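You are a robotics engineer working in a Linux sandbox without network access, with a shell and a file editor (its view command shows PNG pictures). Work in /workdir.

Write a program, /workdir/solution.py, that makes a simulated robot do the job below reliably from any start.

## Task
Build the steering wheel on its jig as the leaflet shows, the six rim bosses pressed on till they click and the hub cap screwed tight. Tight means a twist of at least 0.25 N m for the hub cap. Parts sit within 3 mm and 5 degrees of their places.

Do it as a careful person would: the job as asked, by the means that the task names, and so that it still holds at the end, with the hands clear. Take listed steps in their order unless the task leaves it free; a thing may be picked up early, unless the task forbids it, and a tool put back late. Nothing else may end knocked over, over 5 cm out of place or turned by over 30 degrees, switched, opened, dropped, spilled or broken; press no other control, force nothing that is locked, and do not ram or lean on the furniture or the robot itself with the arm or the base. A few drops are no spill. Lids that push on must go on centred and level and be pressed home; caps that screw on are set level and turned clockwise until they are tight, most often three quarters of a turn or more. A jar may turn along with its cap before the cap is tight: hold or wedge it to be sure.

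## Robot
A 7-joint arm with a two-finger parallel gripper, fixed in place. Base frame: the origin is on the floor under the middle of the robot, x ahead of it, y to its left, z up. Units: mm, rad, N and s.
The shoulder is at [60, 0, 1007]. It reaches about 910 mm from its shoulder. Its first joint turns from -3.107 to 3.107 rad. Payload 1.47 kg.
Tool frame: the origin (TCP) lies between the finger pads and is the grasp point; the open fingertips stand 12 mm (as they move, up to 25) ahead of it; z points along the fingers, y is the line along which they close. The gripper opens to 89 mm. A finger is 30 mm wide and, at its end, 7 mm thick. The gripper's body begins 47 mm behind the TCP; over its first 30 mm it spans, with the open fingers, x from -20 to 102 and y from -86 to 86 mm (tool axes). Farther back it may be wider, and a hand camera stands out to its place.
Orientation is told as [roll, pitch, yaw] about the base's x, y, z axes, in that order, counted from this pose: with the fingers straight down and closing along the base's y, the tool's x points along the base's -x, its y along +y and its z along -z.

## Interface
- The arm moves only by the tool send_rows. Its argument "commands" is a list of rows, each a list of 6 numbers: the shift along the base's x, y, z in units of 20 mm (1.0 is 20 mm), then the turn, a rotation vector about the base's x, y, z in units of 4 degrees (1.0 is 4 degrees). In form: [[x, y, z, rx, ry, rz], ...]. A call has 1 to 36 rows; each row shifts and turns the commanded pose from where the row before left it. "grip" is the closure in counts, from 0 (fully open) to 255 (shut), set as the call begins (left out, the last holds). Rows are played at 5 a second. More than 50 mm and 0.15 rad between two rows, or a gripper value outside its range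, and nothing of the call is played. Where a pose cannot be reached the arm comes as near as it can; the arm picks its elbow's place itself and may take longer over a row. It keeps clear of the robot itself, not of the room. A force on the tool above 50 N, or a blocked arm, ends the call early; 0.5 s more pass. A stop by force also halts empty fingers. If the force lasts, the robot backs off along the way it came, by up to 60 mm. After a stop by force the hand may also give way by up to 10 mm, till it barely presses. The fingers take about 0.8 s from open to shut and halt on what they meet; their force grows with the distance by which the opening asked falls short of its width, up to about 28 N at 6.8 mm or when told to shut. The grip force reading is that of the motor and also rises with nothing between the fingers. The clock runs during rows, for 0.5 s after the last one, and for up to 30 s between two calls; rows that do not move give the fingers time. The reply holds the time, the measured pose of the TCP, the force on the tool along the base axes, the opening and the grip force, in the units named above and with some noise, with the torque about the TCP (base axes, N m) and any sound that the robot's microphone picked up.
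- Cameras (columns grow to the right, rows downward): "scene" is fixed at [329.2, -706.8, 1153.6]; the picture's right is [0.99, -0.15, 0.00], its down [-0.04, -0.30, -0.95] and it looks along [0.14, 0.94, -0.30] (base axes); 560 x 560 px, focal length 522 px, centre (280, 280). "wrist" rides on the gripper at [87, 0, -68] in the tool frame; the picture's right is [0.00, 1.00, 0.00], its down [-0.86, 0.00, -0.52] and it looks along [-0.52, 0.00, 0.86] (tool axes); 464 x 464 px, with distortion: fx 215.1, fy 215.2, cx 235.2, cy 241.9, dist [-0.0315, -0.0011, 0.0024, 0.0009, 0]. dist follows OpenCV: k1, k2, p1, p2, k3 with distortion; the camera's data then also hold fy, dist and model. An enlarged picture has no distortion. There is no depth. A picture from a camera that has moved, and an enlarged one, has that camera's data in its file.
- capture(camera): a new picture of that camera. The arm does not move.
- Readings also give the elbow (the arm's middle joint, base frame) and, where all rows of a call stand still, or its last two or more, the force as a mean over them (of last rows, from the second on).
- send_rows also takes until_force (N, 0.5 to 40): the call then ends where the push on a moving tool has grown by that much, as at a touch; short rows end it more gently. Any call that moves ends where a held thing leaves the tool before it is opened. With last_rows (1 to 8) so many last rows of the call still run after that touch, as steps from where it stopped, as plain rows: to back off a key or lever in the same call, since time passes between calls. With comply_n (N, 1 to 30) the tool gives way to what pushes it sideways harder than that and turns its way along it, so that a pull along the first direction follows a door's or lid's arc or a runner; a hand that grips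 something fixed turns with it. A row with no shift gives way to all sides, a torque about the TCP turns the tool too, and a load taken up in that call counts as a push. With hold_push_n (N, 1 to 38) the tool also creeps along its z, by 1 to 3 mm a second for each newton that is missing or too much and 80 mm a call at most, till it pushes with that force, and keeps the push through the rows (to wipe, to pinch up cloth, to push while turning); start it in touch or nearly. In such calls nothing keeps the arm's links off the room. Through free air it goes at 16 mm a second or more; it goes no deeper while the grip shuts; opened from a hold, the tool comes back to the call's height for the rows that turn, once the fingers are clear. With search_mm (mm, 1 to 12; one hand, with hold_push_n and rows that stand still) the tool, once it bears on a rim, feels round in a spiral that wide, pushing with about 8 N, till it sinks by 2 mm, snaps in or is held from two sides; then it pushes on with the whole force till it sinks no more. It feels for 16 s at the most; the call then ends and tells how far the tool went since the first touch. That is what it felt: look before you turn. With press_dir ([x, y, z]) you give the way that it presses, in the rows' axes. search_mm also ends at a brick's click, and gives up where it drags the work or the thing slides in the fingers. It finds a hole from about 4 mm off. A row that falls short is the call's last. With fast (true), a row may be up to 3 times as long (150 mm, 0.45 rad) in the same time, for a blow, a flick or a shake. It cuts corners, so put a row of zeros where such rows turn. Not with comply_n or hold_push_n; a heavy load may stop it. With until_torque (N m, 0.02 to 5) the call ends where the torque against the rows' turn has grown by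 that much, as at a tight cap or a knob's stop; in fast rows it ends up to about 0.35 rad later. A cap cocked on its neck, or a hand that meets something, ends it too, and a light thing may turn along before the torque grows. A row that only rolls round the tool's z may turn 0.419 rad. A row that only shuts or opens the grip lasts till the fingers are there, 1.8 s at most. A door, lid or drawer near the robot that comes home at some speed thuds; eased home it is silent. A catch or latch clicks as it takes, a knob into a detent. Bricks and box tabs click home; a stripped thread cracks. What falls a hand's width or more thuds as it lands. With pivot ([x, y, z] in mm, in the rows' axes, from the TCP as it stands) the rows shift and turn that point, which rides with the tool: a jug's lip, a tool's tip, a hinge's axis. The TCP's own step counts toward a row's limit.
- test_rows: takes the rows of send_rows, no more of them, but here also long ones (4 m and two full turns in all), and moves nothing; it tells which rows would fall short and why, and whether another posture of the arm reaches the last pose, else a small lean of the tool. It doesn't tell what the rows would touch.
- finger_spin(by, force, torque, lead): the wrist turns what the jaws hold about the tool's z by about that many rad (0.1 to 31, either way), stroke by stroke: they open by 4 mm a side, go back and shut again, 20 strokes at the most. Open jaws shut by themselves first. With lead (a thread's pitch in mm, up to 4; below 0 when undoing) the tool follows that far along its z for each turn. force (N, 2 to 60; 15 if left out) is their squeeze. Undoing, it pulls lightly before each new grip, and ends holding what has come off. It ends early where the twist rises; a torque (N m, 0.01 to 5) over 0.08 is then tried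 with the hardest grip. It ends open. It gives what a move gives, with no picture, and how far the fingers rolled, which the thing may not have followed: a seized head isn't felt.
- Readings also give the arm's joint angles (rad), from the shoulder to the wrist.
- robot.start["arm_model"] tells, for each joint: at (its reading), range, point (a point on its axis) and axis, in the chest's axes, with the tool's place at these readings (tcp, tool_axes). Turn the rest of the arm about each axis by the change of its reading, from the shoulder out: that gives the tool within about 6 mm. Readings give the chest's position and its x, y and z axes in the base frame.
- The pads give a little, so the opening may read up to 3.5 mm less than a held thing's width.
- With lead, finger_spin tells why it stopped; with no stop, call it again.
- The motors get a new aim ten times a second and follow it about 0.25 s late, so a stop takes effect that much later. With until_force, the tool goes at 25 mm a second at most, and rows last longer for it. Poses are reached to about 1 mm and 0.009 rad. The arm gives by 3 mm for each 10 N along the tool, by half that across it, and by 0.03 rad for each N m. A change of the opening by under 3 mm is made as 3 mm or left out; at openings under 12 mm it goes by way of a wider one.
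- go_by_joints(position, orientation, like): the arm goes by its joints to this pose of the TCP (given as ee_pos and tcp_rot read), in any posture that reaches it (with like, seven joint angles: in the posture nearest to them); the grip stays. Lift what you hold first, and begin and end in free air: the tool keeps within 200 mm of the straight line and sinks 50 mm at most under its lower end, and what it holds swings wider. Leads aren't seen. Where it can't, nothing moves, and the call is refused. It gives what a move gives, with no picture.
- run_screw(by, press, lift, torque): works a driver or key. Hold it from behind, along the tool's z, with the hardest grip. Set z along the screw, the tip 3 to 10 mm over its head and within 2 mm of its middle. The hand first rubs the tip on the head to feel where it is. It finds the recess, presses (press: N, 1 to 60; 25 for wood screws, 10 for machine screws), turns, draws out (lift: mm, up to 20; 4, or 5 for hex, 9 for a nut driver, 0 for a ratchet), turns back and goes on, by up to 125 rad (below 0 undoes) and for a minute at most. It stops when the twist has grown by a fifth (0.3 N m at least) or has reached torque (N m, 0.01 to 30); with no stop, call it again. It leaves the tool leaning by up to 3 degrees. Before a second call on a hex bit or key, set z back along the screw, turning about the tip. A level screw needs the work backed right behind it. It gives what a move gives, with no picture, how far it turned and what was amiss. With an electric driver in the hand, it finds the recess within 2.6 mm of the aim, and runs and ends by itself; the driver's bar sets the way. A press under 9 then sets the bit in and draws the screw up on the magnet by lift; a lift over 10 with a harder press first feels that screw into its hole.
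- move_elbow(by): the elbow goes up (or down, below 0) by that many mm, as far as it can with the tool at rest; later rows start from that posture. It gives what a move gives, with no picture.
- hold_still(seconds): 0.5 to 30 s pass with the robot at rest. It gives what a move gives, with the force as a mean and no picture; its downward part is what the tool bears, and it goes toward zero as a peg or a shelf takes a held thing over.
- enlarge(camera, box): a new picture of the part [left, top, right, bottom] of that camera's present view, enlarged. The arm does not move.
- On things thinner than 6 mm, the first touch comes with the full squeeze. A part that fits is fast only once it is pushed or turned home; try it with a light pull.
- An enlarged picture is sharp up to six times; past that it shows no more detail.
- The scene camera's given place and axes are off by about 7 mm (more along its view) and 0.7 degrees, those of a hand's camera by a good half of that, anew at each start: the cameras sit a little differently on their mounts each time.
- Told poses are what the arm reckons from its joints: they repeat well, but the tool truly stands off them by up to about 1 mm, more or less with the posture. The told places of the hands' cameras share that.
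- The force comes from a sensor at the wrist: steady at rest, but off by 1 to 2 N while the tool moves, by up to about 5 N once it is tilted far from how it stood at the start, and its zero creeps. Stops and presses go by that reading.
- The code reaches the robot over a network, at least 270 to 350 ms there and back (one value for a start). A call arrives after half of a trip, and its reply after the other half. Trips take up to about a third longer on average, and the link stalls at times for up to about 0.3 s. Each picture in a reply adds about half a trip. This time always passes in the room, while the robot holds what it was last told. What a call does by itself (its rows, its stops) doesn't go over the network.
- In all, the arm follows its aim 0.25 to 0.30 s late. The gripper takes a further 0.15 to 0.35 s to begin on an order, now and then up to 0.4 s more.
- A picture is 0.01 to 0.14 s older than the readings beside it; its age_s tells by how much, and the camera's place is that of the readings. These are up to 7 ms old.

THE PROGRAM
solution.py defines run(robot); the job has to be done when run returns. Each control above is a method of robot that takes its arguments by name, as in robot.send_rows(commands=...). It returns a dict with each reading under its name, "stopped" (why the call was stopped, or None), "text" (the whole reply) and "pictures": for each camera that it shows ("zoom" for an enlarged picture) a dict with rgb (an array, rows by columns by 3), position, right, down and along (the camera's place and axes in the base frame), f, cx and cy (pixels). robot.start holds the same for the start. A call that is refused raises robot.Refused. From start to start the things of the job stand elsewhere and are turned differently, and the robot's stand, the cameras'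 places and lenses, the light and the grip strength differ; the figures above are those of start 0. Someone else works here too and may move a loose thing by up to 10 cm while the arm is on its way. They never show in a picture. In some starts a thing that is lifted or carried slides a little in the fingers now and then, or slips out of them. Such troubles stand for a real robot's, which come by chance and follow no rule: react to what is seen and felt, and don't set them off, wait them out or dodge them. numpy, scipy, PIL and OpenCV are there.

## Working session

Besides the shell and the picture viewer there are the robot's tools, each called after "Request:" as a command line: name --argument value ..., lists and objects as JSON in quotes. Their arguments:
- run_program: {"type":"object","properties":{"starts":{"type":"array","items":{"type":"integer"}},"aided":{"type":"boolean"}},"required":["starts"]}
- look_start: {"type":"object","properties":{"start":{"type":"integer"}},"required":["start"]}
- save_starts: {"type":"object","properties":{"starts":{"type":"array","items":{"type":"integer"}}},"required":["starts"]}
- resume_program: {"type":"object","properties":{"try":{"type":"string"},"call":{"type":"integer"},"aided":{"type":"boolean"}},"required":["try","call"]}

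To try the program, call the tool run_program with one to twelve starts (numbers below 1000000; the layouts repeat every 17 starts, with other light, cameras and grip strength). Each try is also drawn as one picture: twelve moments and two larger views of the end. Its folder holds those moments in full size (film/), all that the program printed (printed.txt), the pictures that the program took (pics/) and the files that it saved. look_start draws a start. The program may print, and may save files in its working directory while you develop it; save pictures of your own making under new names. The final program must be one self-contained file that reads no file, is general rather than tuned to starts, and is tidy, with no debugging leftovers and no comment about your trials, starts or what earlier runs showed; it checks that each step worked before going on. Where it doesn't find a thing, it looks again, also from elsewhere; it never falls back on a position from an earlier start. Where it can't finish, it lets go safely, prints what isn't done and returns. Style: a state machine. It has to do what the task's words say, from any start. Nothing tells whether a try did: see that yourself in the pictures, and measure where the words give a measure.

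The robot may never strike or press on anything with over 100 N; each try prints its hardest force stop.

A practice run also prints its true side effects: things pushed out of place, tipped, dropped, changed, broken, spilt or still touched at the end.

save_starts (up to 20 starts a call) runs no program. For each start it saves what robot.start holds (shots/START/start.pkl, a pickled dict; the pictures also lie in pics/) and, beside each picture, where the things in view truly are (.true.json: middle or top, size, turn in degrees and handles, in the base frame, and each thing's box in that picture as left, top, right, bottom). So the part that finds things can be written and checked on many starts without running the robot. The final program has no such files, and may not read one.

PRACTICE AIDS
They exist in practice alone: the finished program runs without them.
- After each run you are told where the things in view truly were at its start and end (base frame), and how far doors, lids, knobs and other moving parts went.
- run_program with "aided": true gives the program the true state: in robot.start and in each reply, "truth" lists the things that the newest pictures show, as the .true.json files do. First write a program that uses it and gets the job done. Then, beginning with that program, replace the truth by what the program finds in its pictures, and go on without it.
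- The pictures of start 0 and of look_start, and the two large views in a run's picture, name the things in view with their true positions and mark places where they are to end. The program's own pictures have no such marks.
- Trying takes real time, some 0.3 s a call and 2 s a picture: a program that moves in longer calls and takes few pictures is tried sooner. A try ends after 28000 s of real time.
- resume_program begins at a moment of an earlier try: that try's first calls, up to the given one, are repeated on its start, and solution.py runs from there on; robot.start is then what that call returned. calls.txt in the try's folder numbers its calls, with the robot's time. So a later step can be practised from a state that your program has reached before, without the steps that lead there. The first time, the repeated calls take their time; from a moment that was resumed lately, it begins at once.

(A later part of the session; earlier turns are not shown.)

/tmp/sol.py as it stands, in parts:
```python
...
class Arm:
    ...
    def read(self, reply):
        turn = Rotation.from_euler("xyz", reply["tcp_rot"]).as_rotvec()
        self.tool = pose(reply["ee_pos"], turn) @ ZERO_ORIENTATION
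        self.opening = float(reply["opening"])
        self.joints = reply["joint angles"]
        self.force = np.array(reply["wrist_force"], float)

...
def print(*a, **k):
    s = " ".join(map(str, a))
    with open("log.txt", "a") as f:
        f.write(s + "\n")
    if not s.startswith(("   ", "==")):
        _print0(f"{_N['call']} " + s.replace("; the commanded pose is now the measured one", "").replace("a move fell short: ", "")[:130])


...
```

Request:
run_program --starts '[40,41,42,43,44,45]'

```text
start 40: the program ran to its end; ended at 1783 s after 905 calls; force stops 0; side effects: none; picture: runs/029_start40/film.png
truly, at the start (base frame, mm): wheel spoke middle [359.0, 253.0, 753.0], turned -179.0 degrees; wheel spoke middle [458.0, 530.0, 753.0], turned 4.0 degrees; wheel spoke middle [347.0, 393.0, 753.0], turned 58.0 degrees; wheel spoke middle [621.0, 247.0, 753.0], turned 172.0 degrees; wheel spoke middle [346.0, 181.0, 753.0], turned -176.0 degrees; wheel spoke middle [603.0, 400.0, 753.0], turned -39.0 degrees; rim segment middle [361.0, -194.0, 750.0], turned -128.0 degrees; rim segment middle [351.0, -334.0, 750.0], turned 150.0 degrees; rim segment middle [552.0, -520.0, 750.0], turned -29.0 degrees; rim segment middle [490.0, -209.0, 750.0], turned 78.0 degrees; rim segment middle [636.0, -18.0, 750.0], turned -5.0 degrees; rim segment middle [559.0, -377.0, 750.0], turned -98.0 degrees; rim boss middle [445.0, -390.0, 746.0], turned 80.0 degrees; rim boss middle [477.0, -306.0, 746.0], turned 154.0 degrees; rim boss middle [645.0, -225.0, 746.0], turned 31.0 degrees; rim boss middle [699.0, -515.0, 746.0], turned 0.0 degrees
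truly, at the end (base frame, mm): wheel spoke middle [358.0, 48.0, 771.0], turned 150.0 degrees; wheel spoke middle [440.0, -95.0, 771.0], turned -90.0 degrees; wheel spoke middle [522.0, 48.0, 771.0], turned 30.0 degrees; wheel spoke middle [358.0, -47.0, 771.0], turned -150.0 degrees; wheel spoke middle [440.0, 96.0, 771.0], turned 90.0 degrees; wheel spoke middle [522.0, -47.0, 771.0], turned -30.0 degrees; rim segment middle [389.0, -90.0, 768.0], turned -120.0 degrees; rim segment middle [492.0, -89.0, 768.0], turned -60.0 degrees; rim segment middle [543.0, 0.0, 768.0], turned 0.0 degrees; rim segment middle [388.0, 90.0, 768.0], turned 120.0 degrees; rim segment middle [492.0, 90.0, 768.0], turned 59.0 degrees; rim segment middle [337.0, 0.0, 768.0], turned -179.0 degrees; rim boss middle [440.0, -108.0, 784.0], turned 109.0 degrees; rim boss middle [347.0, 54.0, 784.0], turned -164.0 degrees; rim boss middle [347.0, -54.0, 784.0], turned 75.0 degrees; rim boss middle [533.0, 54.0, 784.0], turned 56.0 degrees
60 LOOK: the spoke isn't where it was
96 DROP spoke rjig 128
97 CARRY: dropped
111 SEEK spoke 0.80 up 1.0 z 16 rjig 206
130 DROP spoke rjig 108
131 CARRY: dropped
144 SEEK spoke 0.79 up 1.0 z 15 rjig 176
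166 DROP spoke rjig 96
167 CARRY: dropped
178 SEEK spoke 0.82 up 1.0 z 28 rjig 74
280 DROP spoke rjig 71
281 CARRY: dropped
308 SEEK spoke 0.81 up 0.9 z 38 rjig 88
371 DROP rim segment rjig 13
372 CARRY: dropped
390 SEEK gment 0.83 up 0.9 z 30 rjig 98
452 DROP rim segment rjig 173
453 CARRY: dropped
490 DROP rim segment rjig 103
491 CARRY: dropped
505 SEEK gment 0.90 up 0.9 z 34 rjig 137
535 DROP rim segment rjig 104
536 CARRY: dropped
549 SEEK gment 0.70 up -1.0 z 11 rjig 165
596 SEEK gment 0.86 up -1.0 z 9 rjig 228
610 PARK: out of reach
630 SEEK gment 0.81 up -1.0 z 9 rjig 317
905 spoke: done
905 rim segment: done
905 rim boss: done
905 hub cap: done

start 41: the program ran to its end; ended at 1756 s after 845 calls; force stops 0; side effects: none; picture: runs/029_start41/film.png
truly, at the start (base frame, mm): wheel spoke middle [601.0, 35.0, 753.0], turned -21.0 degrees; wheel spoke middle [376.0, 133.0, 753.0], turned 166.0 degrees; wheel spoke middle [410.0, 279.0, 753.0], turned -142.0 degrees; wheel spoke middle [576.0, 153.0, 753.0], turned -176.0 degrees; wheel spoke middle [619.0, 260.0, 753.0], turned -3.0 degrees; wheel spoke middle [476.0, 438.0, 753.0], turned 90.0 degrees; rim segment middle [333.0, -666.0, 750.0], turned 152.0 degrees; rim segment middle [303.0, -238.0, 750.0], turned -140.0 degrees; rim segment middle [356.0, -464.0, 750.0], turned -114.0 degrees; rim segment middle [345.0, -338.0, 750.0], turned -108.0 degrees; rim segment middle [753.0, -385.0, 750.0], turned 166.0 degrees; rim segment middle [651.0, -305.0, 750.0], turned -180.0 degrees; rim boss middle [471.0, -324.0, 746.0], turned 18.0 degrees; rim boss middle [562.0, -528.0, 746.0], turned -10.0 degrees; rim boss middle [493.0, -624.0, 746.0], turned 156.0 degrees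; rim boss middle [533.0, -351.0, 746.0], turned -86.0 degrees
truly, at the end (base frame, mm): wheel spoke middle [440.0, -195.0, 771.0], turned -90.0 degrees; wheel spoke middle [440.0, -4.0, 771.0], turned 90.0 degrees; wheel spoke middle [357.0, -52.0, 771.0], turned 150.0 degrees; wheel spoke middle [357.0, -147.0, 771.0], turned -150.0 degrees; wheel spoke middle [522.0, -147.0, 771.0], turned -30.0 degrees; wheel spoke middle [522.0, -52.0, 771.0], turned 30.0 degrees; rim segment middle [388.0, -10.0, 768.0], turned 120.0 degrees; rim segment middle [543.0, -99.0, 768.0], turned 0.0 degrees; rim segment middle [388.0, -189.0, 768.0], turned -120.0 degrees; rim segment middle [491.0, -189.0, 768.0], turned -60.0 degrees; rim segment middle [337.0, -100.0, 768.0], turned -180.0 degrees; rim segment middle [492.0, -10.0, 768.0], turned 60.0 degrees; rim boss middle [346.0, -154.0, 784.0], turned 34.0 degrees; rim boss middle [346.0, -46.0, 784.0], turned 21.0 degrees; rim boss middle [533.0, -46.0, 784.0], turned -143.0 degrees; rim boss middle [533.0, -153.0, 784.0], turned -65.0 degrees
87 DROP spoke rjig 105
88 CARRY: dropped
140 DROP spoke rjig 10
141 CARRY: dropped
173 SEEK spoke 0.83 up 1.0 z 27 rjig 140
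244 DROP rim segment rjig 103
245 CARRY: dropped
260 SEEK gment 0.56 up -1.0 z 9 rjig 213
278 SEEK gment 0.51 up 0.1 z 59 rjig 156
317 SEEK gment 0.81 up -1.0 z 9 rjig 214
333 SEEK gment 0.79 up -1.0 z 9 rjig 214
379 DROP rim segment rjig 103
380 CARRY: dropped
392 SEEK gment 0.89 up 0.9 z 29 rjig 120
402 SEEK gment 0.77 up -1.0 z 10 rjig 214
503 SEEK gment 0.87 up 0.0 z 18 rjig 300
509 GRIP: the fingers closed to 20 mm, which is not on the rim segment
520 SEEK gment 0.51 up 0.2 z 49 rjig 146
526 SEEK gment 0.59 up 1.0 z 27 rjig 104
532 SEEK gment 0.61 up -1.0 z 28 rjig 103
539 SEEK gment 0.88 up 0.0 z 18 rjig 301
545 GRIP: the fingers closed to 20 mm, which is not on the rim segment
557 SEEK gment 0.80 up -1.0 z 9 rjig 298
585 DROP rim segment rjig 97
586 CARRY: dropped
597 SEEK gment 0.82 up 1.0 z 47 rjig 95
712 DROP rim boss rjig 108
713 CARRY: dropped
845 spoke: done
845 rim segment: done
845 rim boss: done
845 hub cap: done

start 42: the program ran to its end; ended at 1888 s after 907 calls; force stops 0; side effects: none; picture: runs/029_start42/film.png
truly, at the start (base frame, mm): wheel spoke middle [168.0, 452.0, 753.0], turned -86.0 degrees; wheel spoke middle [44.0, 533.0, 753.0], turned -132.0 degrees; wheel spoke middle [-95.0, 618.0, 753.0], turned 138.0 degrees; wheel spoke middle [291.0, 653.0, 753.0], turned -141.0 degrees; wheel spoke middle [174.0, 662.0, 753.0], turned -133.0 degrees; wheel spoke middle [104.0, 760.0, 753.0], turned -109.0 degrees; rim segment middle [404.0, 154.0, 750.0], turned -50.0 degrees; rim segment middle [457.0, 77.0, 750.0], turned 105.0 degrees; rim segment middle [825.0, 174.0, 750.0], turned -24.0 degrees; rim segment middle [546.0, 278.0, 750.0], turned -158.0 degrees; rim segment middle [719.0, 300.0, 750.0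], turned -12.0 degrees; rim segment middle [546.0, 129.0, 750.0], turned 46.0 degrees; rim boss middle [681.0, -37.0, 746.0], turned -101.0 degrees; rim boss middle [613.0, 186.0, 746.0], turned 90.0 degrees; rim boss middle [700.0, 109.0, 746.0], turned -27.0 degrees; rim boss middle [567.0, 446.0, 746.0], turned -71.0 degrees
truly, at the end (base frame, mm): wheel spoke middle [322.0, 255.0, 771.0], turned -105.0 degrees; wheel spoke middle [438.0, 371.0, 771.0], turned 15.0 degrees; wheel spoke middle [371.0, 438.0, 771.0], turned 75.0 degrees; wheel spoke middle [414.0, 279.0, 771.0], turned -45.0 degrees; wheel spoke middle [254.0, 322.0, 771.0], turned -165.0 degrees; wheel spoke middle [279.0, 414.0, 771.0], turned 135.0 degrees; rim segment middle [419.0, 419.0, 768.0], turned 45.0 degrees; rim segment middle [247.0, 373.0, 768.0], turned 165.0 degrees; rim segment middle [273.0, 274.0, 768.0], turned -134.0 degrees; rim segment middle [373.0, 247.0, 768.0], turned -75.0 degrees; rim segment middle [446.0, 320.0, 768.0], turned -15.0 degrees; rim segment middle [320.0, 446.0, 768.0], turned 105.0 degrees; rim boss middle [319.0, 243.0, 784.0], turned -57.0 degrees; rim boss middle [450.0, 374.0, 784.0], turned 118.0 degrees; rim boss middle [270.0, 423.0, 784.0], turned 19.0 degrees; rim boss middle [423.0, 270.0, 784.0], turned -115.0 degrees
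213 DROP rim segment rjig 103
214 CARRY: dropped
228 SEEK gment 0.80 up -1.0 z 9 rjig 215
256 DROP rim segment rjig 78
257 CARRY: dropped
270 SEEK gment 0.84 up 1.0 z 22 rjig 105
381 SEEK gment 0.78 up -1.0 z 10 rjig 291
470 DROP rim boss rjig 108
471 CARRY: dropped
689 SEEK  boss 0.93 up 0.0 z 12 rjig 219
749 DROP hub cap rjig 1
750 CARRY: dropped
807 SURVEY: out of reach
903 No further hub cap is to be found.
905 spoke: done
905 rim segment: done
905 rim boss: done
905 hub cap: NOT DONE, 1 of 1 not fitted

start 43: the program ran to its end; ended at 1510 s after 778 calls; force stops 0; side effects: none; picture: runs/029_start43/film.png
truly, at the start (base frame, mm): wheel spoke middle [148.0, 444.0, 753.0], turned -132.0 degrees; wheel spoke middle [70.0, 500.0, 753.0], turned -126.0 degrees; wheel spoke middle [-79.0, 618.0, 753.0], turned -166.0 degrees; wheel spoke middle [220.0, 410.0, 753.0], turned -131.0 degrees; wheel spoke middle [204.0, 633.0, 753.0], turned -150.0 degrees; wheel spoke middle [130.0, 744.0, 753.0], turned -100.0 degrees; rim segment middle [751.0, 280.0, 750.0], turned 105.0 degrees; rim segment middle [611.0, -35.0, 750.0], turned 126.0 degrees; rim segment middle [724.0, -107.0, 750.0], turned -76.0 degrees; rim segment middle [278.0, 164.0, 750.0], turned -156.0 degrees; rim segment middle [625.0, 199.0, 750.0], turned 41.0 degrees; rim segment middle [699.0, 135.0, 750.0], turned -52.0 degrees; rim boss middle [753.0, 36.0, 746.0], turned -131.0 degrees; rim boss middle [435.0, 127.0, 746.0], turned 178.0 degrees; rim boss middle [825.0, 178.0, 746.0], turned 64.0 degrees; rim boss middle [491.0, 108.0, 746.0], turned -98.0 degrees
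truly, at the end (base frame, mm): wheel spoke middle [357.0, 219.0, 771.0], turned -105.0 degrees; wheel spoke middle [406.0, 402.0, 771.0], turned 75.0 degrees; wheel spoke middle [475.0, 336.0, 771.0], turned 15.0 degrees; wheel spoke middle [290.0, 286.0, 771.0], turned -165.0 degrees; wheel spoke middle [315.0, 378.0, 771.0], turned 135.0 degrees; wheel spoke middle [449.0, 243.0, 771.0], turned -45.0 degrees; rim segment middle [309.0, 238.0, 768.0], turned -136.0 degrees; rim segment middle [282.0, 338.0, 768.0], turned 165.0 degrees; rim segment middle [408.0, 211.0, 768.0], turned -74.0 degrees; rim segment middle [482.0, 284.0, 768.0], turned -15.0 degrees; rim segment middle [456.0, 384.0, 768.0], turned 46.0 degrees; rim segment middle [356.0, 411.0, 768.0], turned 105.0 degrees; rim boss middle [507.0, 216.0, 746.0], turned -108.0 degrees; rim boss middle [410.0, 415.0, 784.0], turned 168.0 degrees; rim boss middle [278.0, 283.0, 784.0], turned 96.0 degrees; rim boss middle [354.0, 206.0, 784.0], turned -62.0 degrees
80 DROP spoke rjig 96
81 CARRY: dropped
93 SEEK spoke 0.85 up 0.9 z 41 rjig 69
119 DROP spoke rjig 108
120 CARRY: dropped
128 LOOK: the spoke isn't where it was
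295 DROP rim segment rjig 104
296 CARRY: dropped
309 SEEK gment 0.79 up 1.0 z 24 rjig 128
319 DROP rim segment rjig 94
320 CARRY: dropped
332 SEEK gment 0.64 up 0.9 z 35 rjig 72
380 SEEK gment 0.79 up 0.9 z 38 rjig 72
426 DROP rim segment rjig 117
427 CARRY: dropped
494 DROP rim boss rjig 108
495 CARRY: dropped
520 SEEK  boss 0.95 up 0.9 z 11 rjig 175
530 DROP rim boss rjig 108
531 CARRY: dropped
557 SEEK  boss 0.97 up 0.9 z 11 rjig 175
567 DROP rim boss rjig 138
568 CARRY: dropped
619 GRIP: the fingers met something on their way to the rim boss
776 The rim boss can't be gripped where it lies.
778 spoke: done
778 rim segment: done
778 rim boss: NOT DONE, 1 of 6 not fitted
778 hub cap: NOT DONE, 1 of 1 not fitted

start 44: the program ran to its end; ended at 2680 s after 1387 calls; force stops 0; side effects: none; picture: runs/029_start44/film.png
truly, at the start (base frame, mm): wheel spoke middle [329.0, 333.0, 753.0], turned -111.0 degrees; wheel spoke middle [374.0, 472.0, 753.0], turned -167.0 degrees; wheel spoke middle [416.0, 665.0, 753.0], turned 83.0 degrees; wheel spoke middle [612.0, 412.0, 753.0], turned -173.0 degrees; wheel spoke middle [580.0, 500.0, 753.0], turned -179.0 degrees; wheel spoke middle [597.0, 609.0, 753.0], turned 160.0 degrees; rim segment middle [328.0, -40.0, 750.0], turned 4.0 degrees; rim segment middle [590.0, -201.0, 750.0], turned 163.0 degrees; rim segment middle [765.0, -193.0, 750.0], turned -161.0 degrees; rim segment middle [582.0, -85.0, 750.0], turned 116.0 degrees; rim segment middle [334.0, -224.0, 750.0], turned -121.0 degrees; rim segment middle [474.0, -366.0, 750.0], turned 138.0 degrees; rim boss middle [331.0, -342.0, 746.0], turned -25.0 degrees; rim boss middle [480.0, -142.0, 746.0], turned 42.0 degrees;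 rim boss middle [679.0, -126.0, 746.0], turned -7.0 degrees; rim boss middle [520.0, -230.0, 746.0], turned -118.0 degrees
truly, at the end (base frame, mm): wheel spoke middle [357.0, 103.0, 771.0], turned -150.0 degrees; wheel spoke middle [522.0, 197.0, 771.0], turned 30.0 degrees; wheel spoke middle [522.0, 102.0, 771.0], turned -30.0 degrees; wheel spoke middle [358.0, 198.0, 771.0], turned 150.0 degrees; wheel spoke middle [440.0, 55.0, 771.0], turned -90.0 degrees; wheel spoke middle [440.0, 246.0, 771.0], turned 90.0 degrees; rim segment middle [543.0, 150.0, 768.0], turned 0.0 degrees; rim segment middle [336.0, 150.0, 768.0], turned 179.0 degrees; rim segment middle [492.0, 240.0, 768.0], turned 60.0 degrees; rim segment middle [388.0, 240.0, 768.0], turned 120.0 degrees; rim segment middle [492.0, 61.0, 768.0], turned -60.0 degrees; rim segment middle [388.0, 61.0, 768.0], turned -120.0 degrees; rim boss middle [362.0, 131.0, 758.0], turned 102.0 degrees; rim boss middle [440.0, 258.0, 784.0], turned 87.0 degrees; rim boss middle [346.0, 96.0, 784.0], turned 22.0 degrees; rim boss middle [457.0, -11.0, 746.0], turned -57.0 degrees
174 DRAG: the spoke isn't where it was
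284 DROP rim segment rjig 104
285 CARRY: dropped
301 SEEK gment 0.91 up 0.8 z 30 rjig 120
307 GRIP: the fingers closed to 20 mm, which is not on the rim segment
391 SEEK gment 0.82 up -0.0 z 30 rjig 125
399 PARK: there is no free way for the hand
401 PARK: there is no free way for the hand
403 PARK: there is no free way for the hand
404 PARK: there is no free way for the hand
405 PARK: there is no free way for the hand
406 PARK: there is no free way for the hand
422 SEEK gment 0.82 up 0.0 z 30 rjig 125
428 GRIP: the fingers closed to 21 mm, which is not on the rim segment
573 LOOK: the rim segment isn't where it was
612 SEEK gment 0.88 up 0.0 z 30 rjig 125
618 GRIP: the fingers closed to 20 mm, which is not on the rim segment
711 SEEK gment 0.87 up 0.0 z 30 rjig 127
719 PARK: there is no free way for the hand
740 SEEK gment 0.77 up -1.0 z 10 rjig 263
765 GRIP: stopped in row 4: the held thing left the tool
807 SEEK gment 0.78 up -1.0 z 10 rjig 263
835 DROP rim segment rjig 104
836 CARRY: dropped
851 SEEK gment 0.83 up -1.0 z 10 rjig 190
880 DROP rim segment rjig 69
881 CARRY: dropped
906 SEEK gment 0.49 up -0.1 z 40 rjig 271
963 SEEK gment 0.73 up 1.0 z 28 rjig 104
973 INSERT: the rim segment has slid in the hand
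1033 SEEK gment 0.81 up -1.0 z 9 rjig 357
1042 PARK: stopped in row 6: the held thing left the tool
1056 SEEK gment 0.77 up -1.0 z 9 rjig 347
1105 INSPECT: a rim segment is no longer seen on its seat
1121 SEEK gment 0.84 up 1.0 z 47 rjig 37
1183 DROP rim boss rjig 98
1184 CARRY: dropped
1250 CARRY: stopped in row 11: the held thing left the tool
1350 SEEK  boss 0.85 up 0.0 z 13 rjig 320
1376 DROP rim boss rjig 109
1377 CARRY: dropped
1385 SEEK  boss 0.85 up -1.0 z 18 rjig 80
1385 The rim boss can't be gripped where it lies.
1387 spoke: done
1387 rim segment: done
1387 rim boss: NOT DONE, 2 of 6 not fitted
1387 hub cap: NOT DONE, 1 of 1 not fitted

start 45: the program ran to its end; ended at 1908 s after 956 calls; force stops 0; side effects: none; picture: runs/029_start45/film.png
truly, at the start (base frame, mm): wheel spoke middle [114.0, 402.0, 753.0], turned -2.0 degrees; wheel spoke middle [35.0, 549.0, 753.0], turned -135.0 degrees; wheel spoke middle [-65.0, 681.0, 753.0], turned -29.0 degrees; wheel spoke middle [251.0, 619.0, 753.0], turned -135.0 degrees; wheel spoke middle [195.0, 679.0, 753.0], turned 47.0 degrees; wheel spoke middle [123.0, 780.0, 753.0], turned -152.0 degrees; rim segment middle [483.0, 230.0, 750.0], turned 137.0 degrees; rim segment middle [713.0, -62.0, 750.0], turned -58.0 degrees; rim segment middle [513.0, 53.0, 750.0], turned -51.0 degrees; rim segment middle [591.0, 327.0, 750.0], turned -54.0 degrees; rim segment middle [781.0, 42.0, 750.0], turned -157.0 degrees; rim segment middle [731.0, 322.0, 750.0], turned -83.0 degrees; rim boss middle [621.0, 9.0, 746.0], turned 3.0 degrees; rim boss middle [582.0, 115.0, 746.0], turned -71.0 degrees; rim boss middle [896.0, 181.0, 746.0], turned 50.0 degrees; rim boss middle [810.0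, 282.0, 746.0], turned 54.0 degrees
truly, at the end (base frame, mm): wheel spoke middle [438.0, 371.0, 771.0], turned 15.0 degrees; wheel spoke middle [255.0, 322.0, 771.0], turned -165.0 degrees; wheel spoke middle [279.0, 414.0, 771.0], turned 135.0 degrees; wheel spoke middle [322.0, 254.0, 771.0], turned -105.0 degrees; wheel spoke middle [371.0, 438.0, 771.0], turned 75.0 degrees; wheel spoke middle [414.0, 279.0, 771.0], turned -45.0 degrees; rim segment middle [274.0, 274.0, 768.0], turned -135.0 degrees; rim segment middle [247.0, 373.0, 768.0], turned 165.0 degrees; rim segment middle [447.0, 319.0, 768.0], turned -15.0 degrees; rim segment middle [373.0, 246.0, 768.0], turned -74.0 degrees; rim segment middle [320.0, 446.0, 768.0], turned 105.0 degrees; rim segment middle [420.0, 419.0, 768.0], turned 45.0 degrees; rim boss middle [243.0, 319.0, 784.0], turned 62.0 degrees; rim boss middle [450.0, 374.0, 784.0], turned -36.0 degrees; rim boss middle [374.0, 450.0, 784.0], turned 99.0 degrees; rim boss middle [270.0, 423.0, 784.0], turned 99.0 degrees
62 SURVEY: out of reach
136 DROP spoke rjig 105
137 CARRY: dropped
149 SEEK spoke 0.81 up 1.0 z 20 rjig 183
199 CARRY: stopped in row 15: the held thing left the tool
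212 SEEK spoke 0.84 up -0.9 z 12 rjig 248
300 DROP rim segment rjig 104
301 CARRY: dropped
312 SEEK gment 0.83 up 1.0 z 47 rjig 30
324 SEEK gment 0.56 up -1.0 z 52 rjig 32
351 SEEK gment 0.65 up 1.0 z 48 rjig 36
373 SEEK gment 0.55 up -1.0 z 51 rjig 32
411 SEEK gment 0.55 up 1.0 z 47 rjig 30
417 SEEK gment 0.47 up 1.0 z 50 rjig 31
563 SEEK gment 0.68 up -1.0 z 26 rjig 104
567 GRIP: the rim segment has been moved
579 SEEK gment 0.67 up 1.0 z 47 rjig 31
639 DROP rim boss rjig 108
640 CARRY: dropped
678 GRIP: stopped in row 4: the held thing left the tool
719 DROP rim boss rjig 108
720 CARRY: dropped
731 SEEK  boss 0.97 up -1.0 z 18 rjig 81
800 DROP rim boss rjig 137
801 CARRY: dropped
841 SURVEY: out of reach
909 SURVEY: out of reach
947 SURVEY: out of reach
949 No further rim boss is to be found.
951 spoke: done
951 rim segment: done
951 rim boss: NOT DONE, 1 of 6 not fitted
951 hub cap: NOT DONE, 1 of 1 not fitted
```

```bash
cd /workdir; python - <<'E'
from PIL import Image
im=Image.open('runs/029_start42/film.png'); print(im.size)
W,H=im.size
out=Image.new('RGB',(1400,1400))
for k,s in enumerate((42,43,44,45)):
    im=Image.open(f'runs/029_start{s}/film.png')
    c=im.crop((W//2,H-W//2*3//4 if False else H-600,W,H)).resize((700,700*600//(W//2)))
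    out.paste(c,(k%2*700,k//2*700))
out.save('/tmp/m.png')
E
grep -h "out of reach" runs/029_start4*/log.txt | grep "#" | cut -c1-330
```

```text
(1280, 1000)
   #807 t1562 send_ 28 {'grip': 1} p[-125.4  301.4  999.4] F[ 1.1 -0.8  0.6] Mz0.02 op88.8 q[ 2.9 -0.6 -0.7  2.3 -0.4  1.3  0.3] az2.1 out of reach, approached as far as the arm can: row 27 (row 27: the arm would meet the robot's body; short by 20.0 mm and 0.052 rad)
   #810 t1567 send_ 5 {} p[-171.2  377.   981.7] F[ 1.  -1.1  0.6] Mz0.01 op88.8 q[ 3.  -0.2 -0.9  2.1 -0.1  1.1  0.1] az2.1 out of reach, approached as far as the arm can: row 4 (row 4: the arm would meet the robot's body; short by 21.0 mm and 0.0 rad)
   #62 t91 send_ 6 {'grip': 1} p[-112.3  304.   999.3] F[ 0.1  0.  -0.3] Mz-0.01 op88.9 q[ 2.7 -0.5 -0.5  2.4 -0.2  1.2  0.2] az2.1 out of reach, approached as far as the arm can: row 5 (row 5: the arm would meet the robot's body; short by 33.0 mm and 0.087 rad)
   #65 t96 send_ 5 {} p[-161.8  393.7  975.7] F[-0.3 -0.1 -0.4] Mz0.0 op88.9 q[ 3.  -0.1 -0.9  2.1 -0.1  1.1  0.1] az2.1 out of reach, approached as far as the arm can: row 4 (row 4: the arm would meet the robot's body; short by 11.0 mm and 0.0 rad)
   #841 t1687 send_ 23 {'grip': 1} p[-121.7  298.1 1000.2] F[ 0.3 -1.1  0.1] Mz0.0 op88.5 q[ 2.9 -0.6 -0.7  2.3 -0.3  1.3  0.3] az2.1 out of reach, approached as far as the arm can: row 22 (row 22: the arm would meet the robot's body; short by 22.0 mm and 0.07 rad)
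   #844 t1691 send_ 5 {} p[-168.6  378.2  982.1] F[ 0.1 -1.4  0. ] Mz0.0 op88.1 q[ 3.  -0.2 -0.8  2.1 -0.1  1.1  0.1] az2.1 out of reach, approached as far as the arm can: row 4 (row 4: the arm would meet the robot's body; short by 22.0 mm and 0.0 rad)
   #909 t1819 send_ 23 {'grip': 1} p[-122.5  297.2  999.7] F[ 0.2 -1.1  0.2] Mz0.0 op88.9 q[ 3.  -0.6 -0.7  2.3 -0.4  1.3  0.3] az2.1 out of reach, approached as far as the arm can: row 22 (row 22: the arm would meet the robot's body; short by 20.0 mm and 0.052 rad)
   #912 t1824 send_ 5 {} p[-170.7  376.7  981.2] F[ 0.  -1.3  0. ] Mz0.01 op88.9 q[ 3.  -0.2 -0.9  2.1 -0.1  1.1  0.1] az2.1 out of reach, approached as far as the arm can: row 4 (row 4: the arm would meet the robot's body; short by 22.0 mm and 0.0 rad)
   #947 t1901 send_ 23 {'grip': 1} p[-121.7  298.1  998.6] F[ 0.5 -0.9  0.1] Mz0.0 op88.9 q[ 2.9 -0.6 -0.7  2.3 -0.4  1.3  0.3] az2.1 out of reach, approached as far as the arm can: row 22 (row 22: the arm would meet the robot's body; short by 22.0 mm and 0.07 rad)
```

View /tmp/m.png

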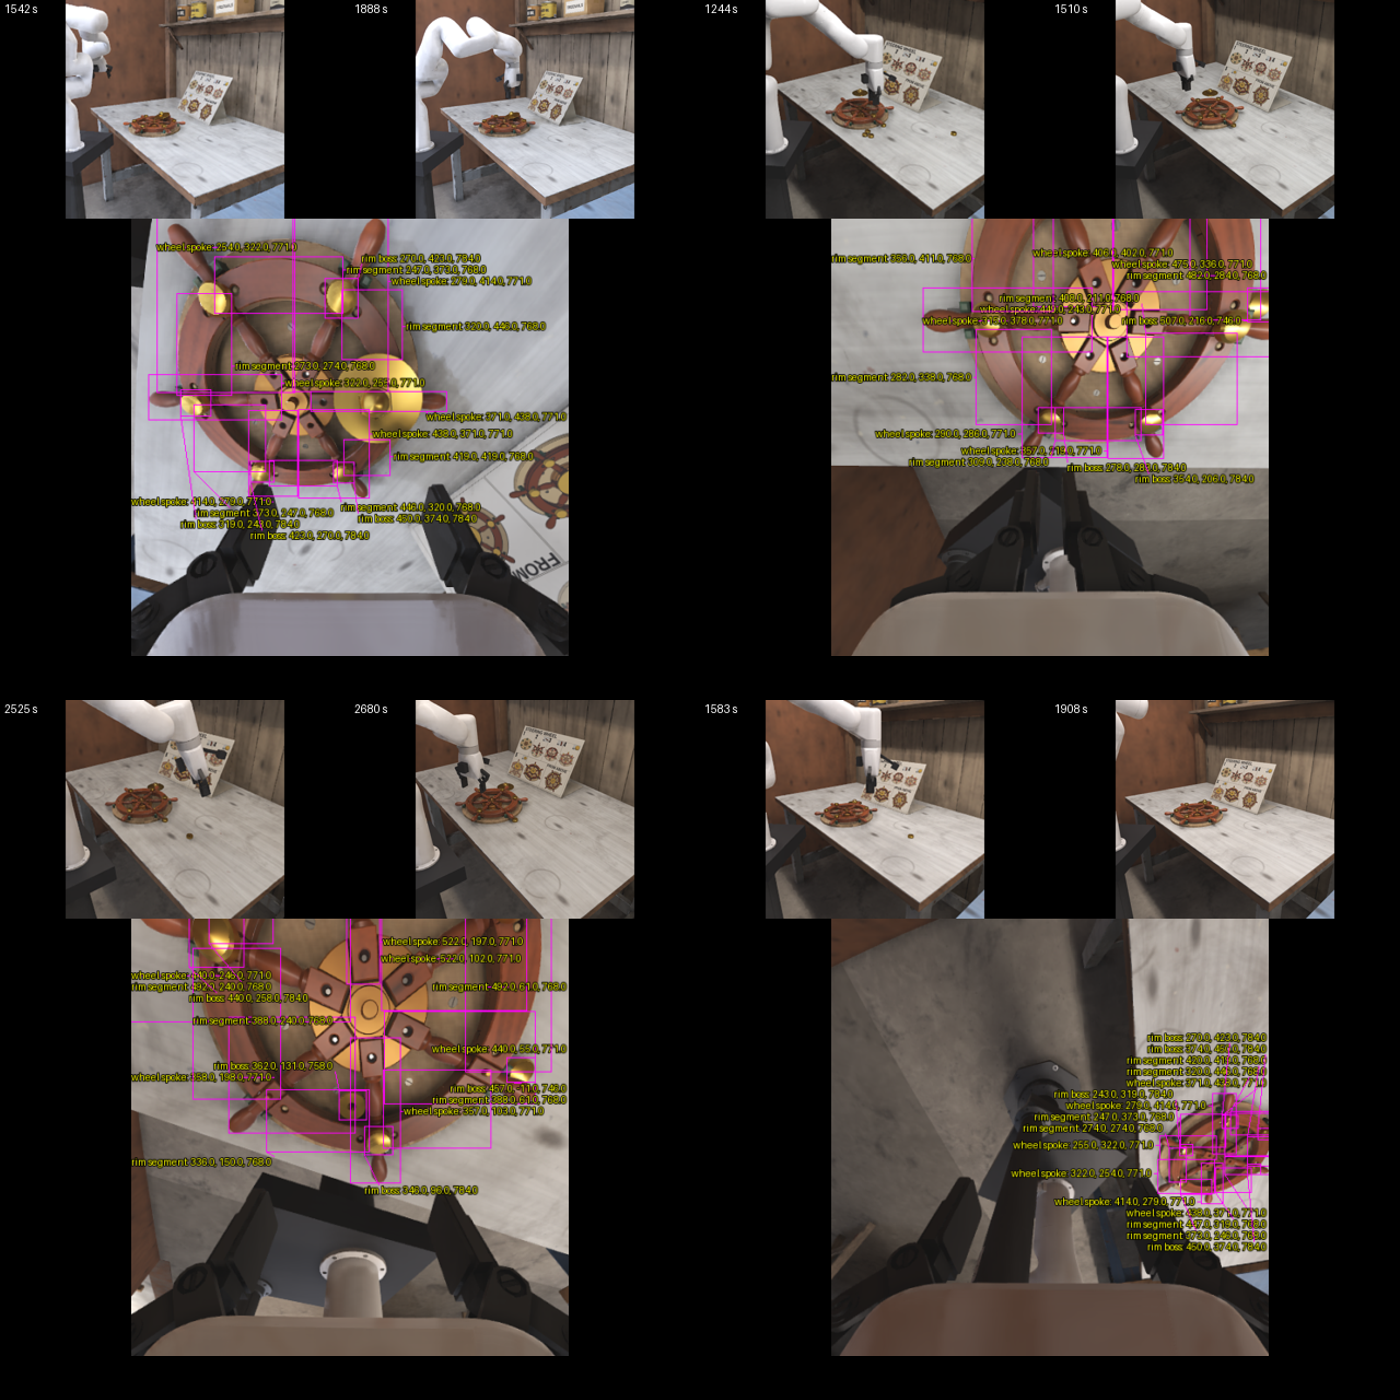

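```bash
cd /workdir; cat > /tmp/drops.py <<'E'
import re,glob,sys,numpy as np
for f in sorted(glob.glob('runs/0*/log.txt')):
    L=open(f).read().split('\n'); jig=None; kind=''; st=''; last=None; n=0
    m=[l for l in L if ' wheel sup' in l]
    if not m: continue
    jig=np.array(re.search(r'at\[([^\]]*)\]',m[0]).group(1).split(),float)
    for l in L:
        if l.startswith('== '):
            st=l.split()[1]
            if st=='look': kind=' '.join(l.split()[4:6])
            if st=='carry': n+=1
        if l.startswith('   #'):
            last=np.array(re.search(r' p\[([^\]]*)\]',l).group(1).split(),float); ll=l
        if not l.startswith(' ') and ('left the tool' in l or 'slipped' in l or 'has slid' in l):
            print(f[5:-8], kind, st, 'rjig %.0f z %.0f'%(np.linalg.norm((last-jig)[:2]), last[2]-jig[2]), l[-40:], 'carry#',n)
E
python /tmp/drops.py; grep -n "held thing left" runs/029_start4[45]/log.txt | grep "#" | cut -c1-250
```

```text
021_start11 spoke at insert rjig 69 z 88 INSERT: the spoke has slid in the hand carry# 2
021_start11 spoke at insert rjig 68 z 87 INSERT: the spoke has slid in the hand carry# 6
021_start11 rim boss carry rjig 181 z 85 e commanded pose is now the measured one carry# 18
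021_start11 rim boss carry rjig 329 z 85 e commanded pose is now the measured one carry# 26
021_start12 rim segment carry rjig 101 z 89 e commanded pose is now the measured one carry# 10
021_start12 rim boss carry rjig 130 z 86 e commanded pose is now the measured one carry# 18
021_start12 hub cap carry rjig 127 z 91 e commanded pose is now the measured one carry# 25
021_start14 hub cap grip rjig 215 z 62 e commanded pose is now the measured one carry# 20
021_start15 spoke at insert rjig 68 z 87 INSERT: the spoke has slid in the hand carry# 2
021_start15 spoke at insert rjig 69 z 87 INSERT: the spoke has slid in the hand carry# 4
029_start44 rim segment grip rjig 218 z 58 e commanded pose is now the measured one carry# 17
029_start44 rim segment insert rjig 108 z 87 RT: the rim segment has slid in the hand carry# 22
029_start44 rim segment park rjig 356 z 117 e commanded pose is now the measured one carry# 26
029_start44 rim boss carry rjig 244 z 87 e commanded pose is now the measured one carry# 34
029_start45 spoke at carry rjig 84 z 88 e commanded pose is now the measured one carry# 7
029_start45 rim boss grip rjig 388 z 59 e commanded pose is now the measured one carry# 21
runs/029_start44/log.txt:463:   #307 t510 send_ 1 {'grip': 254} p[389.4  53.  791. ] F[-0.3  0.3  0.2] Mz0.01 op19.7 q[-0.2 -0.1  0.3  2.7  0.1  0.5  1.3] az0.2 stopped in row 1: the held thing left the tool; the commanded pose is now the measured on
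runs/029_start44/log.txt:1381:   #765 t1438 send_ 4 {} p[331.4 -39.6 798.3] F[0.  1.5 0.6] Mz-0.03 op0.0 q[-0.5 -0.3  0.5  2.9  0.3  0.5  1.2] az-0.1 stopped in row 4: the held thing left the tool; the commanded pose is now the measured one
runs/029_start44/log.txt:1922:   #1042 t2037 send_ 17 {} p[ 395.3 -204.   856.6] F[-1.6  0.8  0.2] Mz-0.09 op0.0 q[-0.7  0.   0.   2.3  0.3  1.  -0.7] az-0.7 stopped in row 6: the held thing left the tool; the commanded pose is now the measured one
runs/029_start44/log.txt:2161:   #1182 t2290 send_ 7 {} p[458.4 -12.  825.9] F[-0.8  0.7  0.4] Mz-0.01 op0.0 q[ 0.   0.  -0.   2.5 -0.   0.7  0.1] az-0.0 stopped in row 7: the held thing left the tool; the commanded pose is now the measured one
runs/029_start44/log.txt:2259:   #1250 t2404 send_ 18 {} p[537.2 -75.1 826.4] F[-0.8  0.4  0.2] Mz-0.01 op0.0 q[-0.1  0.2 -0.1  2.2  0.   0.7 -0.1] az-0.2 stopped in row 11: the held thing left the tool; the commanded pose is now the measured one
runs/029_start45/log.txt:295:   #199 t332 send_ 20 {} p[342.2 430.2 828.2] F[ 0.3 -0.3 -0.5] Mz0.0 op0.0 q[ 0.9  0.3  0.1  2.  -0.1  0.8 -1.4] az1.0 stopped in row 15: the held thing left the tool; the commanded pose is now the measured one
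runs/029_start45/log.txt:1186:   #678 t1356 send_ 4 {} p[666.5 127.4 798.7] F[ 0.2 -1.2 -0.4] Mz0.0 op0.0 q[-0.1  0.7  0.4  1.5 -0.4  0.9  0.2] az0.2 stopped in row 4: the held thing left the tool; the commanded pose is now the measured one
```

```bash
cd /workdir; awk '/#719 /{p=1} p' runs/029_start45/log.txt | grep -E "^== (look|drag|park|press)|^[A-Z]|SEEK|^   #(7[3-5][0-9]|79[89]|80[01]) " | cut -c1-175 | head -60; ls runs/029_start45/seek* runs/029_start42/seek* | xargs -n1 basename | tr '\n' ' '
```

```text
DROP rim boss rjig 108
CARRY: dropped
   #730 t1447 send_ 17 {'grip': 1} p[366.5 421.5 807.5] F[ 0.3 -1.5 -0.1] Mz-0.01 op88.1 q[-0.1  0.9  1.2  2.  -1.   1.1 -1.4] az0.9 
SEEK  boss 0.97 up -1.0 z 18 rjig 81
== look real 1656 rim boss at [812.11 282.91 745.97] r804 fetch True lean 25 twist -0.36 open 43 site [11.52  0.    7.64]
   #732 t1470 send_ 25 {'grip': 1} p[783.6 282.9 832.7] F[ 0.8 -0.8 -0.2] Mz0.05 op88.1 q[ 0.1  1.1  0.5  1.  -0.8  0.8  0.8] az0.4 
   #734 t1473 send_ 3 {'grip': 132} p[798.7 282.8 797.3] F[ 0.7 -0.6  0. ] Mz0.05 op42.5 q[ 0.2  1.2  0.5  0.9 -0.8  0.8  0.8] az0.4 
   #736 t1476 send_ 8 {'until_force': 6} p[811.1 282.6 770.5] F[ 0.6 -0.6  0.1] Mz0.06 op42.5 q[ 0.2  1.3  0.5  0.7 -0.8  0.8  0.7] az0.4 
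   #737 t1478 send_ 1 {'grip': 254} p[811.  282.6 769.6] F[ 0.8 -0.8  0. ] Mz0.07 op26.9 q[ 0.2  1.3  0.5  0.7 -0.8  0.8  0.7] az0.4 
   #738 t1480 send_ 4 {} p[811.2 282.5 801.4] F[ 0.5 -0.9 -0.7] Mz0.05 op26.9 q[ 0.2  1.3  0.5  0.8 -0.8  0.9  0.7] az0.4 
== park real 1681 
   #740 t1482 send_ 6 {} p[651.7 219.8 801.8] F[ 0.6 -0.8 -0.8] Mz0.05 op26.9 q[-0.1  0.6  0.5  1.9 -1.   0.5  1.1] az0.4 
   #742 t1484 send_ 1 {'until_force': 8} p[651.5 219.3 797.9] F[ 0.7 -0.7 -0.6] Mz0.05 op26.9 q[-0.1  0.6  0.5  1.9 -1.   0.5  1.1] az0.4 
   #743 t1489 send_ 20 {'until_force': 6} p[651.4 219.1 769.5] F[ 0.6 -0.5 -0.1] Mz0.04 op26.9 q[-0.1  0.7  0.5  1.8 -1.1  0.4  1.2] az0.4 
   #744 t1490 send_ 1 {'grip': 138} p[651.4 219.  769.5] F[ 0.7 -0.6  0. ] Mz0.04 op41.3 q[-0.1  0.7  0.5  1.8 -1.1  0.4  1.2] az0.4 
   #745 t1492 send_ 3 {} p[621.3 219.4 833.2] F[ 0.7 -0.6 -0.1] Mz0.04 op41.3 q[-0.1  0.5  0.6  2.  -1.   0.5  1.1] az0.5 
   #746 t1494 send_ 1 {'grip': 1} p[621.6 219.5 833.1] F[ 0.8 -0.7 -0.2] Mz0.05 op88.5 q[-0.1  0.5  0.6  2.  -1.   0.5  1.1] az0.5 
== look real 1703 rim boss at [650.44 219.59 745.97] r630 fetch False lean 0 twist -0.10 open 42 site [-0.   0.   1.5]
   #748 t1500 send_ 6 {'grip': 1} p[650.2 219.4 836.2] F[ 0.5 -1.2  0. ] Mz0.0 op88.5 q[-0.2  0.8  0.7  1.4 -0.6  1.1  0.4] az0.4 
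   #750 t1503 send_ 3 {'grip': 135} p[650.2 219.3 796.6] F[ 0.7 -1.3 -0.1] Mz0.0 op42.1 q[-0.2  0.9  0.7  1.5 -0.6  1.   0.4] az0.4 
   #752 t1506 send_ 8 {'until_force': 6} p[650.7 219.1 765.9] F[ 0.4 -1.1  0. ] Mz0.0 op42.1 q[-0.1  0.9  0.7  1.5 -0.7  1.   0.5] az0.4 
   #753 t1508 send_ 1 {'grip': 254} p[650.5 219.3 766. ] F[ 0.4 -1.1  0.1] Mz0.01 op26.1 q[-0.1  0.9  0.7  1.5 -0.7  1.   0.5] az0.4 
   #754 t1510 send_ 4 {} p[651.2 219.4 798.4] F[ 0.4 -1.3 -0.5] Mz0.0 op26.1 q[-0.2  0.9  0.7  1.5 -0.6  1.   0.4] az0.4 
   #756 t1514 send_ 14 {} p[269.9 422.  825.6] F[ 0.2 -1.3 -0.3] Mz0.0 op26.1 q[ 0.   0.5  1.2  2.2 -0.6  0.9  0.5] az1.1 
   #758 t1516 send_ 3 {'until_force': 8} p[270.9 423.1 814. ] F[ 0.4 -1.  -0.1] Mz0.0 op26.1 q[ 0.   0.5  1.1  2.2 -0.7  0.8  0.5] az1.1 
== press real 1749 
== look real 1787 rim boss at [897.21 181.52 745.97] r857 fetch True lean 45 twist -0.22 open 43 site [10.61 -0.   11.91]
== park real 1806 
== look real 1827 rim boss at [676.   132.16 745.97] r630 fetch False lean 0 twist 0.05 open 42 site [-0.   0.   1.5]
   #799 t1599 send_ 5 {} p[591.4 280.4 826.2] F[ 0.4 -1.1 -0.4] Mz0.0 op25.7 q[ 0.1  0.7  0.5  1.6 -0.3  1.   0.1] az0.5 
   #800 t1601 send_ 4 {'grip': 137} p[476.6 391.6 826.4] F[ 0.8 -1.2  0.2] Mz0.0 op41.3 q[ 0.3  0.6  0.6  1.8 -0.4  0.9  0.2] az0.8 
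DROP rim boss rjig 137
   #801 t1602 send_ 1 {'grip': 254} p[475.9 392.3 826.4] F[ 0.3 -1.2  0.2] Mz-0.01 op0.0 q[ 0.3  0.6  0.6  1.8 -0.4  0.9  0.2] az0.8 
CARRY: dropped
SURVEY: a move fell short: out of reach
== look real 1919 rim boss at [574.62 299.01 745.97] r595 fetch False lean 0 twist -0.00 open 43 site [-0.   0.   1.5]
== press real 1968 
SURVEY: a move fell short: out of reach
SURVEY: a move fell short: out of reach
No further rim boss is to be found.
seek0228.pk seek0270.pk seek0381.pk seek0409.pk seek0689.pk seek0762.pk seek0786.pk seek0800.pk seek0820.pk seek0830.pk seek0846.pk seek0862.pk seek0872.pk seek0878.pk seek0894.pk seek0903.pk seek0149.pk seek0212.pk seek0312.pk seek0318.pk seek0324.pk seek0339.pk seek0351.pk seek0373.pk seek0381.pk seek0405.pk seek0411.pk seek0417.pk seek0427.pk seek0436.pk seek0442.pk seek0448.pk seek0563.pk seek0579.pk seek0731.pk 
```

```bash
cd /workdir; awk '/#749 /{p=1} p' runs/029_start42/log.txt | grep -E "^[A-Z]|SEEK|cap sup" | cut -c1-175 | head -30; echo; awk '/#567 /{p=1} p' runs/029_start43/log.txt | grep -E "^== (look|drag|park|press)|^[A-Z]|SEEK|^   #(61[5-9]) " | cut -c1-175 | head -40
```

```text
DROP hub cap rjig 1
CARRY: dropped
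   fit429 cap sup 0.20 n329 try1/2 d[-1.93  2.57  1.46] r[-1.03 -8.66 -5.06] at[339.47 443.35 771.7 ] h-175 up0.942
   fit430 cap sup 0.22 n191 try1/2 d[-2.6  -1.76 -0.45] r[0.56 0.1  0.1 ] at[384.12 413.07 788.96] h-37 up-0.952
   fit431 cap sup 0.17 n140 try1/2 d[ 1.58 -2.47 -0.44] r[ 2.34  0.54 -0.42] at[349.34 446.32 768.45] h123 up-0.963
   fit432 cap sup 0.17 n131 try0/2 d[ 0.7   0.17 -0.94] r[ 0.26 -1.29 -0.07] at[349.16 451.21 778.27] h61 up-0.148
   fit433 cap sup 0.18 n385 try1/2 d[ 0.08 -0.41 -1.9 ] r[2.09 0.53 8.36] at[389.86 420.   779.6 ] h7 up0.925
   fit434 cap sup 0.25 n248 try1/2 d[-1.55 -0.05 -1.64] r[ 5.18  5.25 -7.28] at[331.3  439.95 761.07] h-149 up0.985
   fit435 cap sup 0.21 n120 try1/2 d[-1.4  -2.72 -4.91] r[-9.32  5.53 -4.54] at[395.71 414.97 775.43] h39 up0.099
   fit436 cap sup 0.15 n316 try1/2 d[0.72 4.17 2.1 ] r[  6.78 -10.39   1.09] at[390.12 429.1  784.29] h19 up0.371
   fit437 cap sup 0.27 n216 try1/3 d[-1.81  2.2  -1.62] r[-3.68 -7.3   3.58] at[388.6  423.85 784.47] h-19 up-0.226
   fit438 cap sup 0.21 n147 try1/2 d[-0.2  -0.59 -0.4 ] r[-0.43  3.29  3.9 ] at[380.19 409.98 779.95] h14 up-0.125
   fit439 cap sup 0.18 n179 try0/2 d[ 0.44 -0.32  0.46] r[-0.05 -0.12 -0.97] at[390.25 405.18 793.02] h-128 up-0.655
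   fit440 cap sup 0.18 n285 try1/2 d[-3.3   0.3  -2.29] r[-0.52  3.54  1.49] at[333.06 441.71 767.23] h1 up0.998
   fit441 cap sup 0.19 n254 try1/2 d[ 1.48  0.5  -1.74] r[ 2.35  1.87 11.02] at[336.58 451.28 771.93] h11 up0.675
   fit442 cap sup 0.14 n257 try1/2 d[ 0.45  2.37 -1.01] r[-1.5   2.88  7.07] at[330.   449.23 772.44] h16 up0.692
   fit443 cap sup 0.17 n284 try0/2 d[-0.2  -0.66 -0.37] r[-1.29 -1.7  -2.1 ] at[328.15 440.99 772.62] h-3 up0.728
   fit444 cap sup 0.16 n227 try1/2 d[ 0.25  2.31 -2.26] r[-5.36  0.38 -0.86] at[330.82 436.7  771.68] h-14 up0.654
   fit445 cap sup 0.23 n192 try1/2 d[-1.81 -2.01 -5.06] r[-11.26  -3.89   7.73] at[337.23 428.97 770.2 ] h8 up0.551
   fit446 cap sup 0.20 n211 try0/2 d[ 0.12 -0.32 -0.71] r[ 0.09 -0.4   0.7 ] at[343.84 434.88 772.58] h10 up0.704
   fit447 cap sup 0.17 n277 try1/2 d[-0.67  3.13  1.63] r[ 1.63  0.91 -3.56] at[345.41 444.37 774.74] h-5 up0.719
   fit448 cap sup 0.16 n298 try0/2 d[-0.33  0.29 -0.15] r[ 0.29 -0.74 -1.73] at[343.56 448.1  773.22] h-12 up0.698
   fit449 cap sup 0.15 n215 try0/2 d[ 0.52  0.31 -0.27] r[ 1.02 -1.74 -0.58] at[337.8  454.69 782.3 ] h-1 up-0.018
   fit450 cap sup 0.21 n220 try1/2 d[-2.79 -2.55  3.42] r[-2.08  4.33 -3.67] at[325.89 448.64 786.08] h43 up-0.025
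   fit451 cap sup 0.20 n271 try1/2 d[2.79 0.74 0.67] r[ 0.36 -1.4  -0.94] at[327.1  442.49 782.7 ] h14 up0.024
   fit452 cap sup 0.21 n172 try1/2 d[-4.81 -2.03 -1.85] r[0.93 9.09 6.5 ] at[324.44 429.44 781.69] h-45 up-0.093
   fit453 cap sup 0.21 n125 try0/2 d[ 0.53 -0.42 -1.18] r[ 0.06 -3.88  0.23] at[337.74 428.27 781.16] h0 up0.001
   fit454 cap sup 0.18 n141 try1/2 d[-3.25 -2.65 -2.78] r[-4.55  8.73  3.7 ] at[343.5  430.38 778.84] h46 up0.057
   fit455 cap sup 0.19 n128 try1/2 d[-2.78 -0.51  2.63] r[-5.39  5.48 -4.34] at[347.13 440.   783.8 ] h42 up0.092
   fit456 cap sup 0.25 n211 try0/2 d[-0.61 -0.29 -0.6 ] r[0.2  0.85 0.05] at[345.62 450.34 781.64] h-44 up0.008

DROP rim boss rjig 138
CARRY: dropped
   SEEK  boss 0.80 up 1.0 z 6 rjig 194
== look real 1325 rim boss at [462.99 116.03 746.87] r419 fetch False lean 0 twist -0.28 open 43 site [-0.  -0.   1.5]
   #615 t1203 send_ 20 {'grip': 1} p[463.7 115.6 836.7] F[-0.1 -0.3  0.1] Mz0.0 op88.3 q[ 1.6  0.2 -1.3  2.4  0.3  0.7  0.1] az0.3 
   #617 t1206 send_ 3 {'grip': 132} p[461.9 117.1 796.5] F[ 0.  -0.3  0.2] Mz0.0 op43.2 q[ 1.4  0.3 -1.1  2.4  0.5  0.6 -0.1] az0.3 
   #619 t1208 send_ 8 {'until_force': 6} p[462.3 116.7 781.3] F[ 0.2 -0.3  0.2] Mz0.0 op43.2 q[ 1.3  0.3 -1.   2.4  0.5  0.6 -0.1] az0.3 stopped in row 7: TOUCH
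GRIP: the fingers met something on their way to the rim boss
== look real 1346 rim boss at [611.83 343.21 746.87] r650 fetch False lean 0 twist -0.56 open 43 site [-0.   0.   1.5]
== press real 1382 
== look real 1415 rim boss at [462.44 116.19 746.87] r419 fetch False lean 0 twist -0.80 open 43 site [-0.  -0.   1.5]
== press real 1459 
== look real 1493 rim boss at [434.85 123.19 746.87] r395 fetch False lean 0 twist 0.73 open 43 site [-0.  -0.   1.5]
== press real 1531 
== look real 1572 rim boss at [442.26 151.   746.87] r411 fetch False lean 0 twist -0.90 open 43 site [-0.   0.   1.5]
== press real 1607 
== look real 1648 rim boss at [828.73 179.41 746.87] r789 fetch True lean 21 twist -0.23 open 43 site [11.47 -0.    6.68]
== park real 1663 
== look real 1681 rim boss at [672.17 151.63 746.87] r631 fetch False lean 0 twist 0.02 open 42 site [-0.   0.   1.5]
== press real 1723 
== drag real 1766 
The rim boss can't be gripped where it lies.
```

```bash
cd /workdir; ls runs/029_start43/pics | head -5; ls runs/029_start43/pics | wc -l; grep -n "fit.*boss" runs/029_start43/log.txt | awk -F: '$1>1000' | head -3 | cut -c1-100; python - <<'E'
import cv2,glob,numpy as np
a=cv2.imread('/workdir/start0/pics/000_wrist.png'); b=cv2.imread('/workdir/start0/pics/000_scene.png')
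print(a.shape,b.shape)
fs=sorted(glob.glob('/workdir/runs/029_start43/pics/*.png'))
print(fs[300:305])
E
grep -n "#61[5-9]\|#62[0-2]" runs/029_start43/log.txt | cut -c1-120
```

```text
000_scene.json
000_scene.png
000_wrist.json
000_wrist.png
001_scene.json
626
1001:   fit426 boss sup 0.79 n144 try0/3 d[-0.41 -0.36 -1.21] r[4.86 5.95 0.03] at[436.21 124.98 740
1002:   fit427 boss sup 0.80 n145 try2/3 d[ 0.1  -1.43  0.5 ] r[174.81  22.8   -0.42] at[436.2  125.
1003:   fit428 boss sup 0.34 n132 try2/3 d[ 0.75 -0.09 -1.28] r[-0.74 -6.68 -5.57] at[435.51 130.26 
(464, 464, 3) (560, 560, 3)
['/workdir/runs/029_start43/pics/778_zoom.png', '/workdir/runs/029_start43/pics/785_zoom.png', '/workdir/runs/029_start43/pics/797_zoom.png', '/workdir/runs/029_start43/pics/799_zoom.png', '/workdir/runs/029_start43/pics/803_zoom.png']
1068:   #615 t1203 send_ 20 {'grip': 1} p[463.7 115.6 836.7] F[-0.1 -0.3  0.1] Mz0.0 op88.3 q[ 1.6  0.2 -1.3  2.4  0.3  
1071:   #617 t1206 send_ 3 {'grip': 132} p[461.9 117.1 796.5] F[ 0.  -0.3  0.2] Mz0.0 op43.2 q[ 1.4  0.3 -1.1  2.4  0.5 
1073:   #619 t1208 send_ 8 {'until_force': 6} p[462.3 116.7 781.3] F[ 0.2 -0.3  0.2] Mz0.0 op43.2 q[ 1.3  0.3 -1.   2.4 
1076:   #620 t1210 send_ 1 {'grip': 103} p[462.5 116.7 781.5] F[ 0.2 -0.4  0.3] Mz0.0 op53.1 q[ 1.3  0.3 -1.   2.4  0.5 
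1077:   #621 t1212 send_ 5 {} p[462.4 116.8 821.4] F[ 0.  -0.3  0.3] Mz0.0 op53.1 q[ 1.5  0.2 -1.2  2.4  0.3  0.7  0.1] 
1079:   #622 t1214 send_ 6 {'grip': 1} p[477.8 121.5 970.7] F[ 0.1 -0.3  0.2] Mz0.01 op88.0 q[ 1.3 -0.5 -0.9  2.4 -0.6  
```

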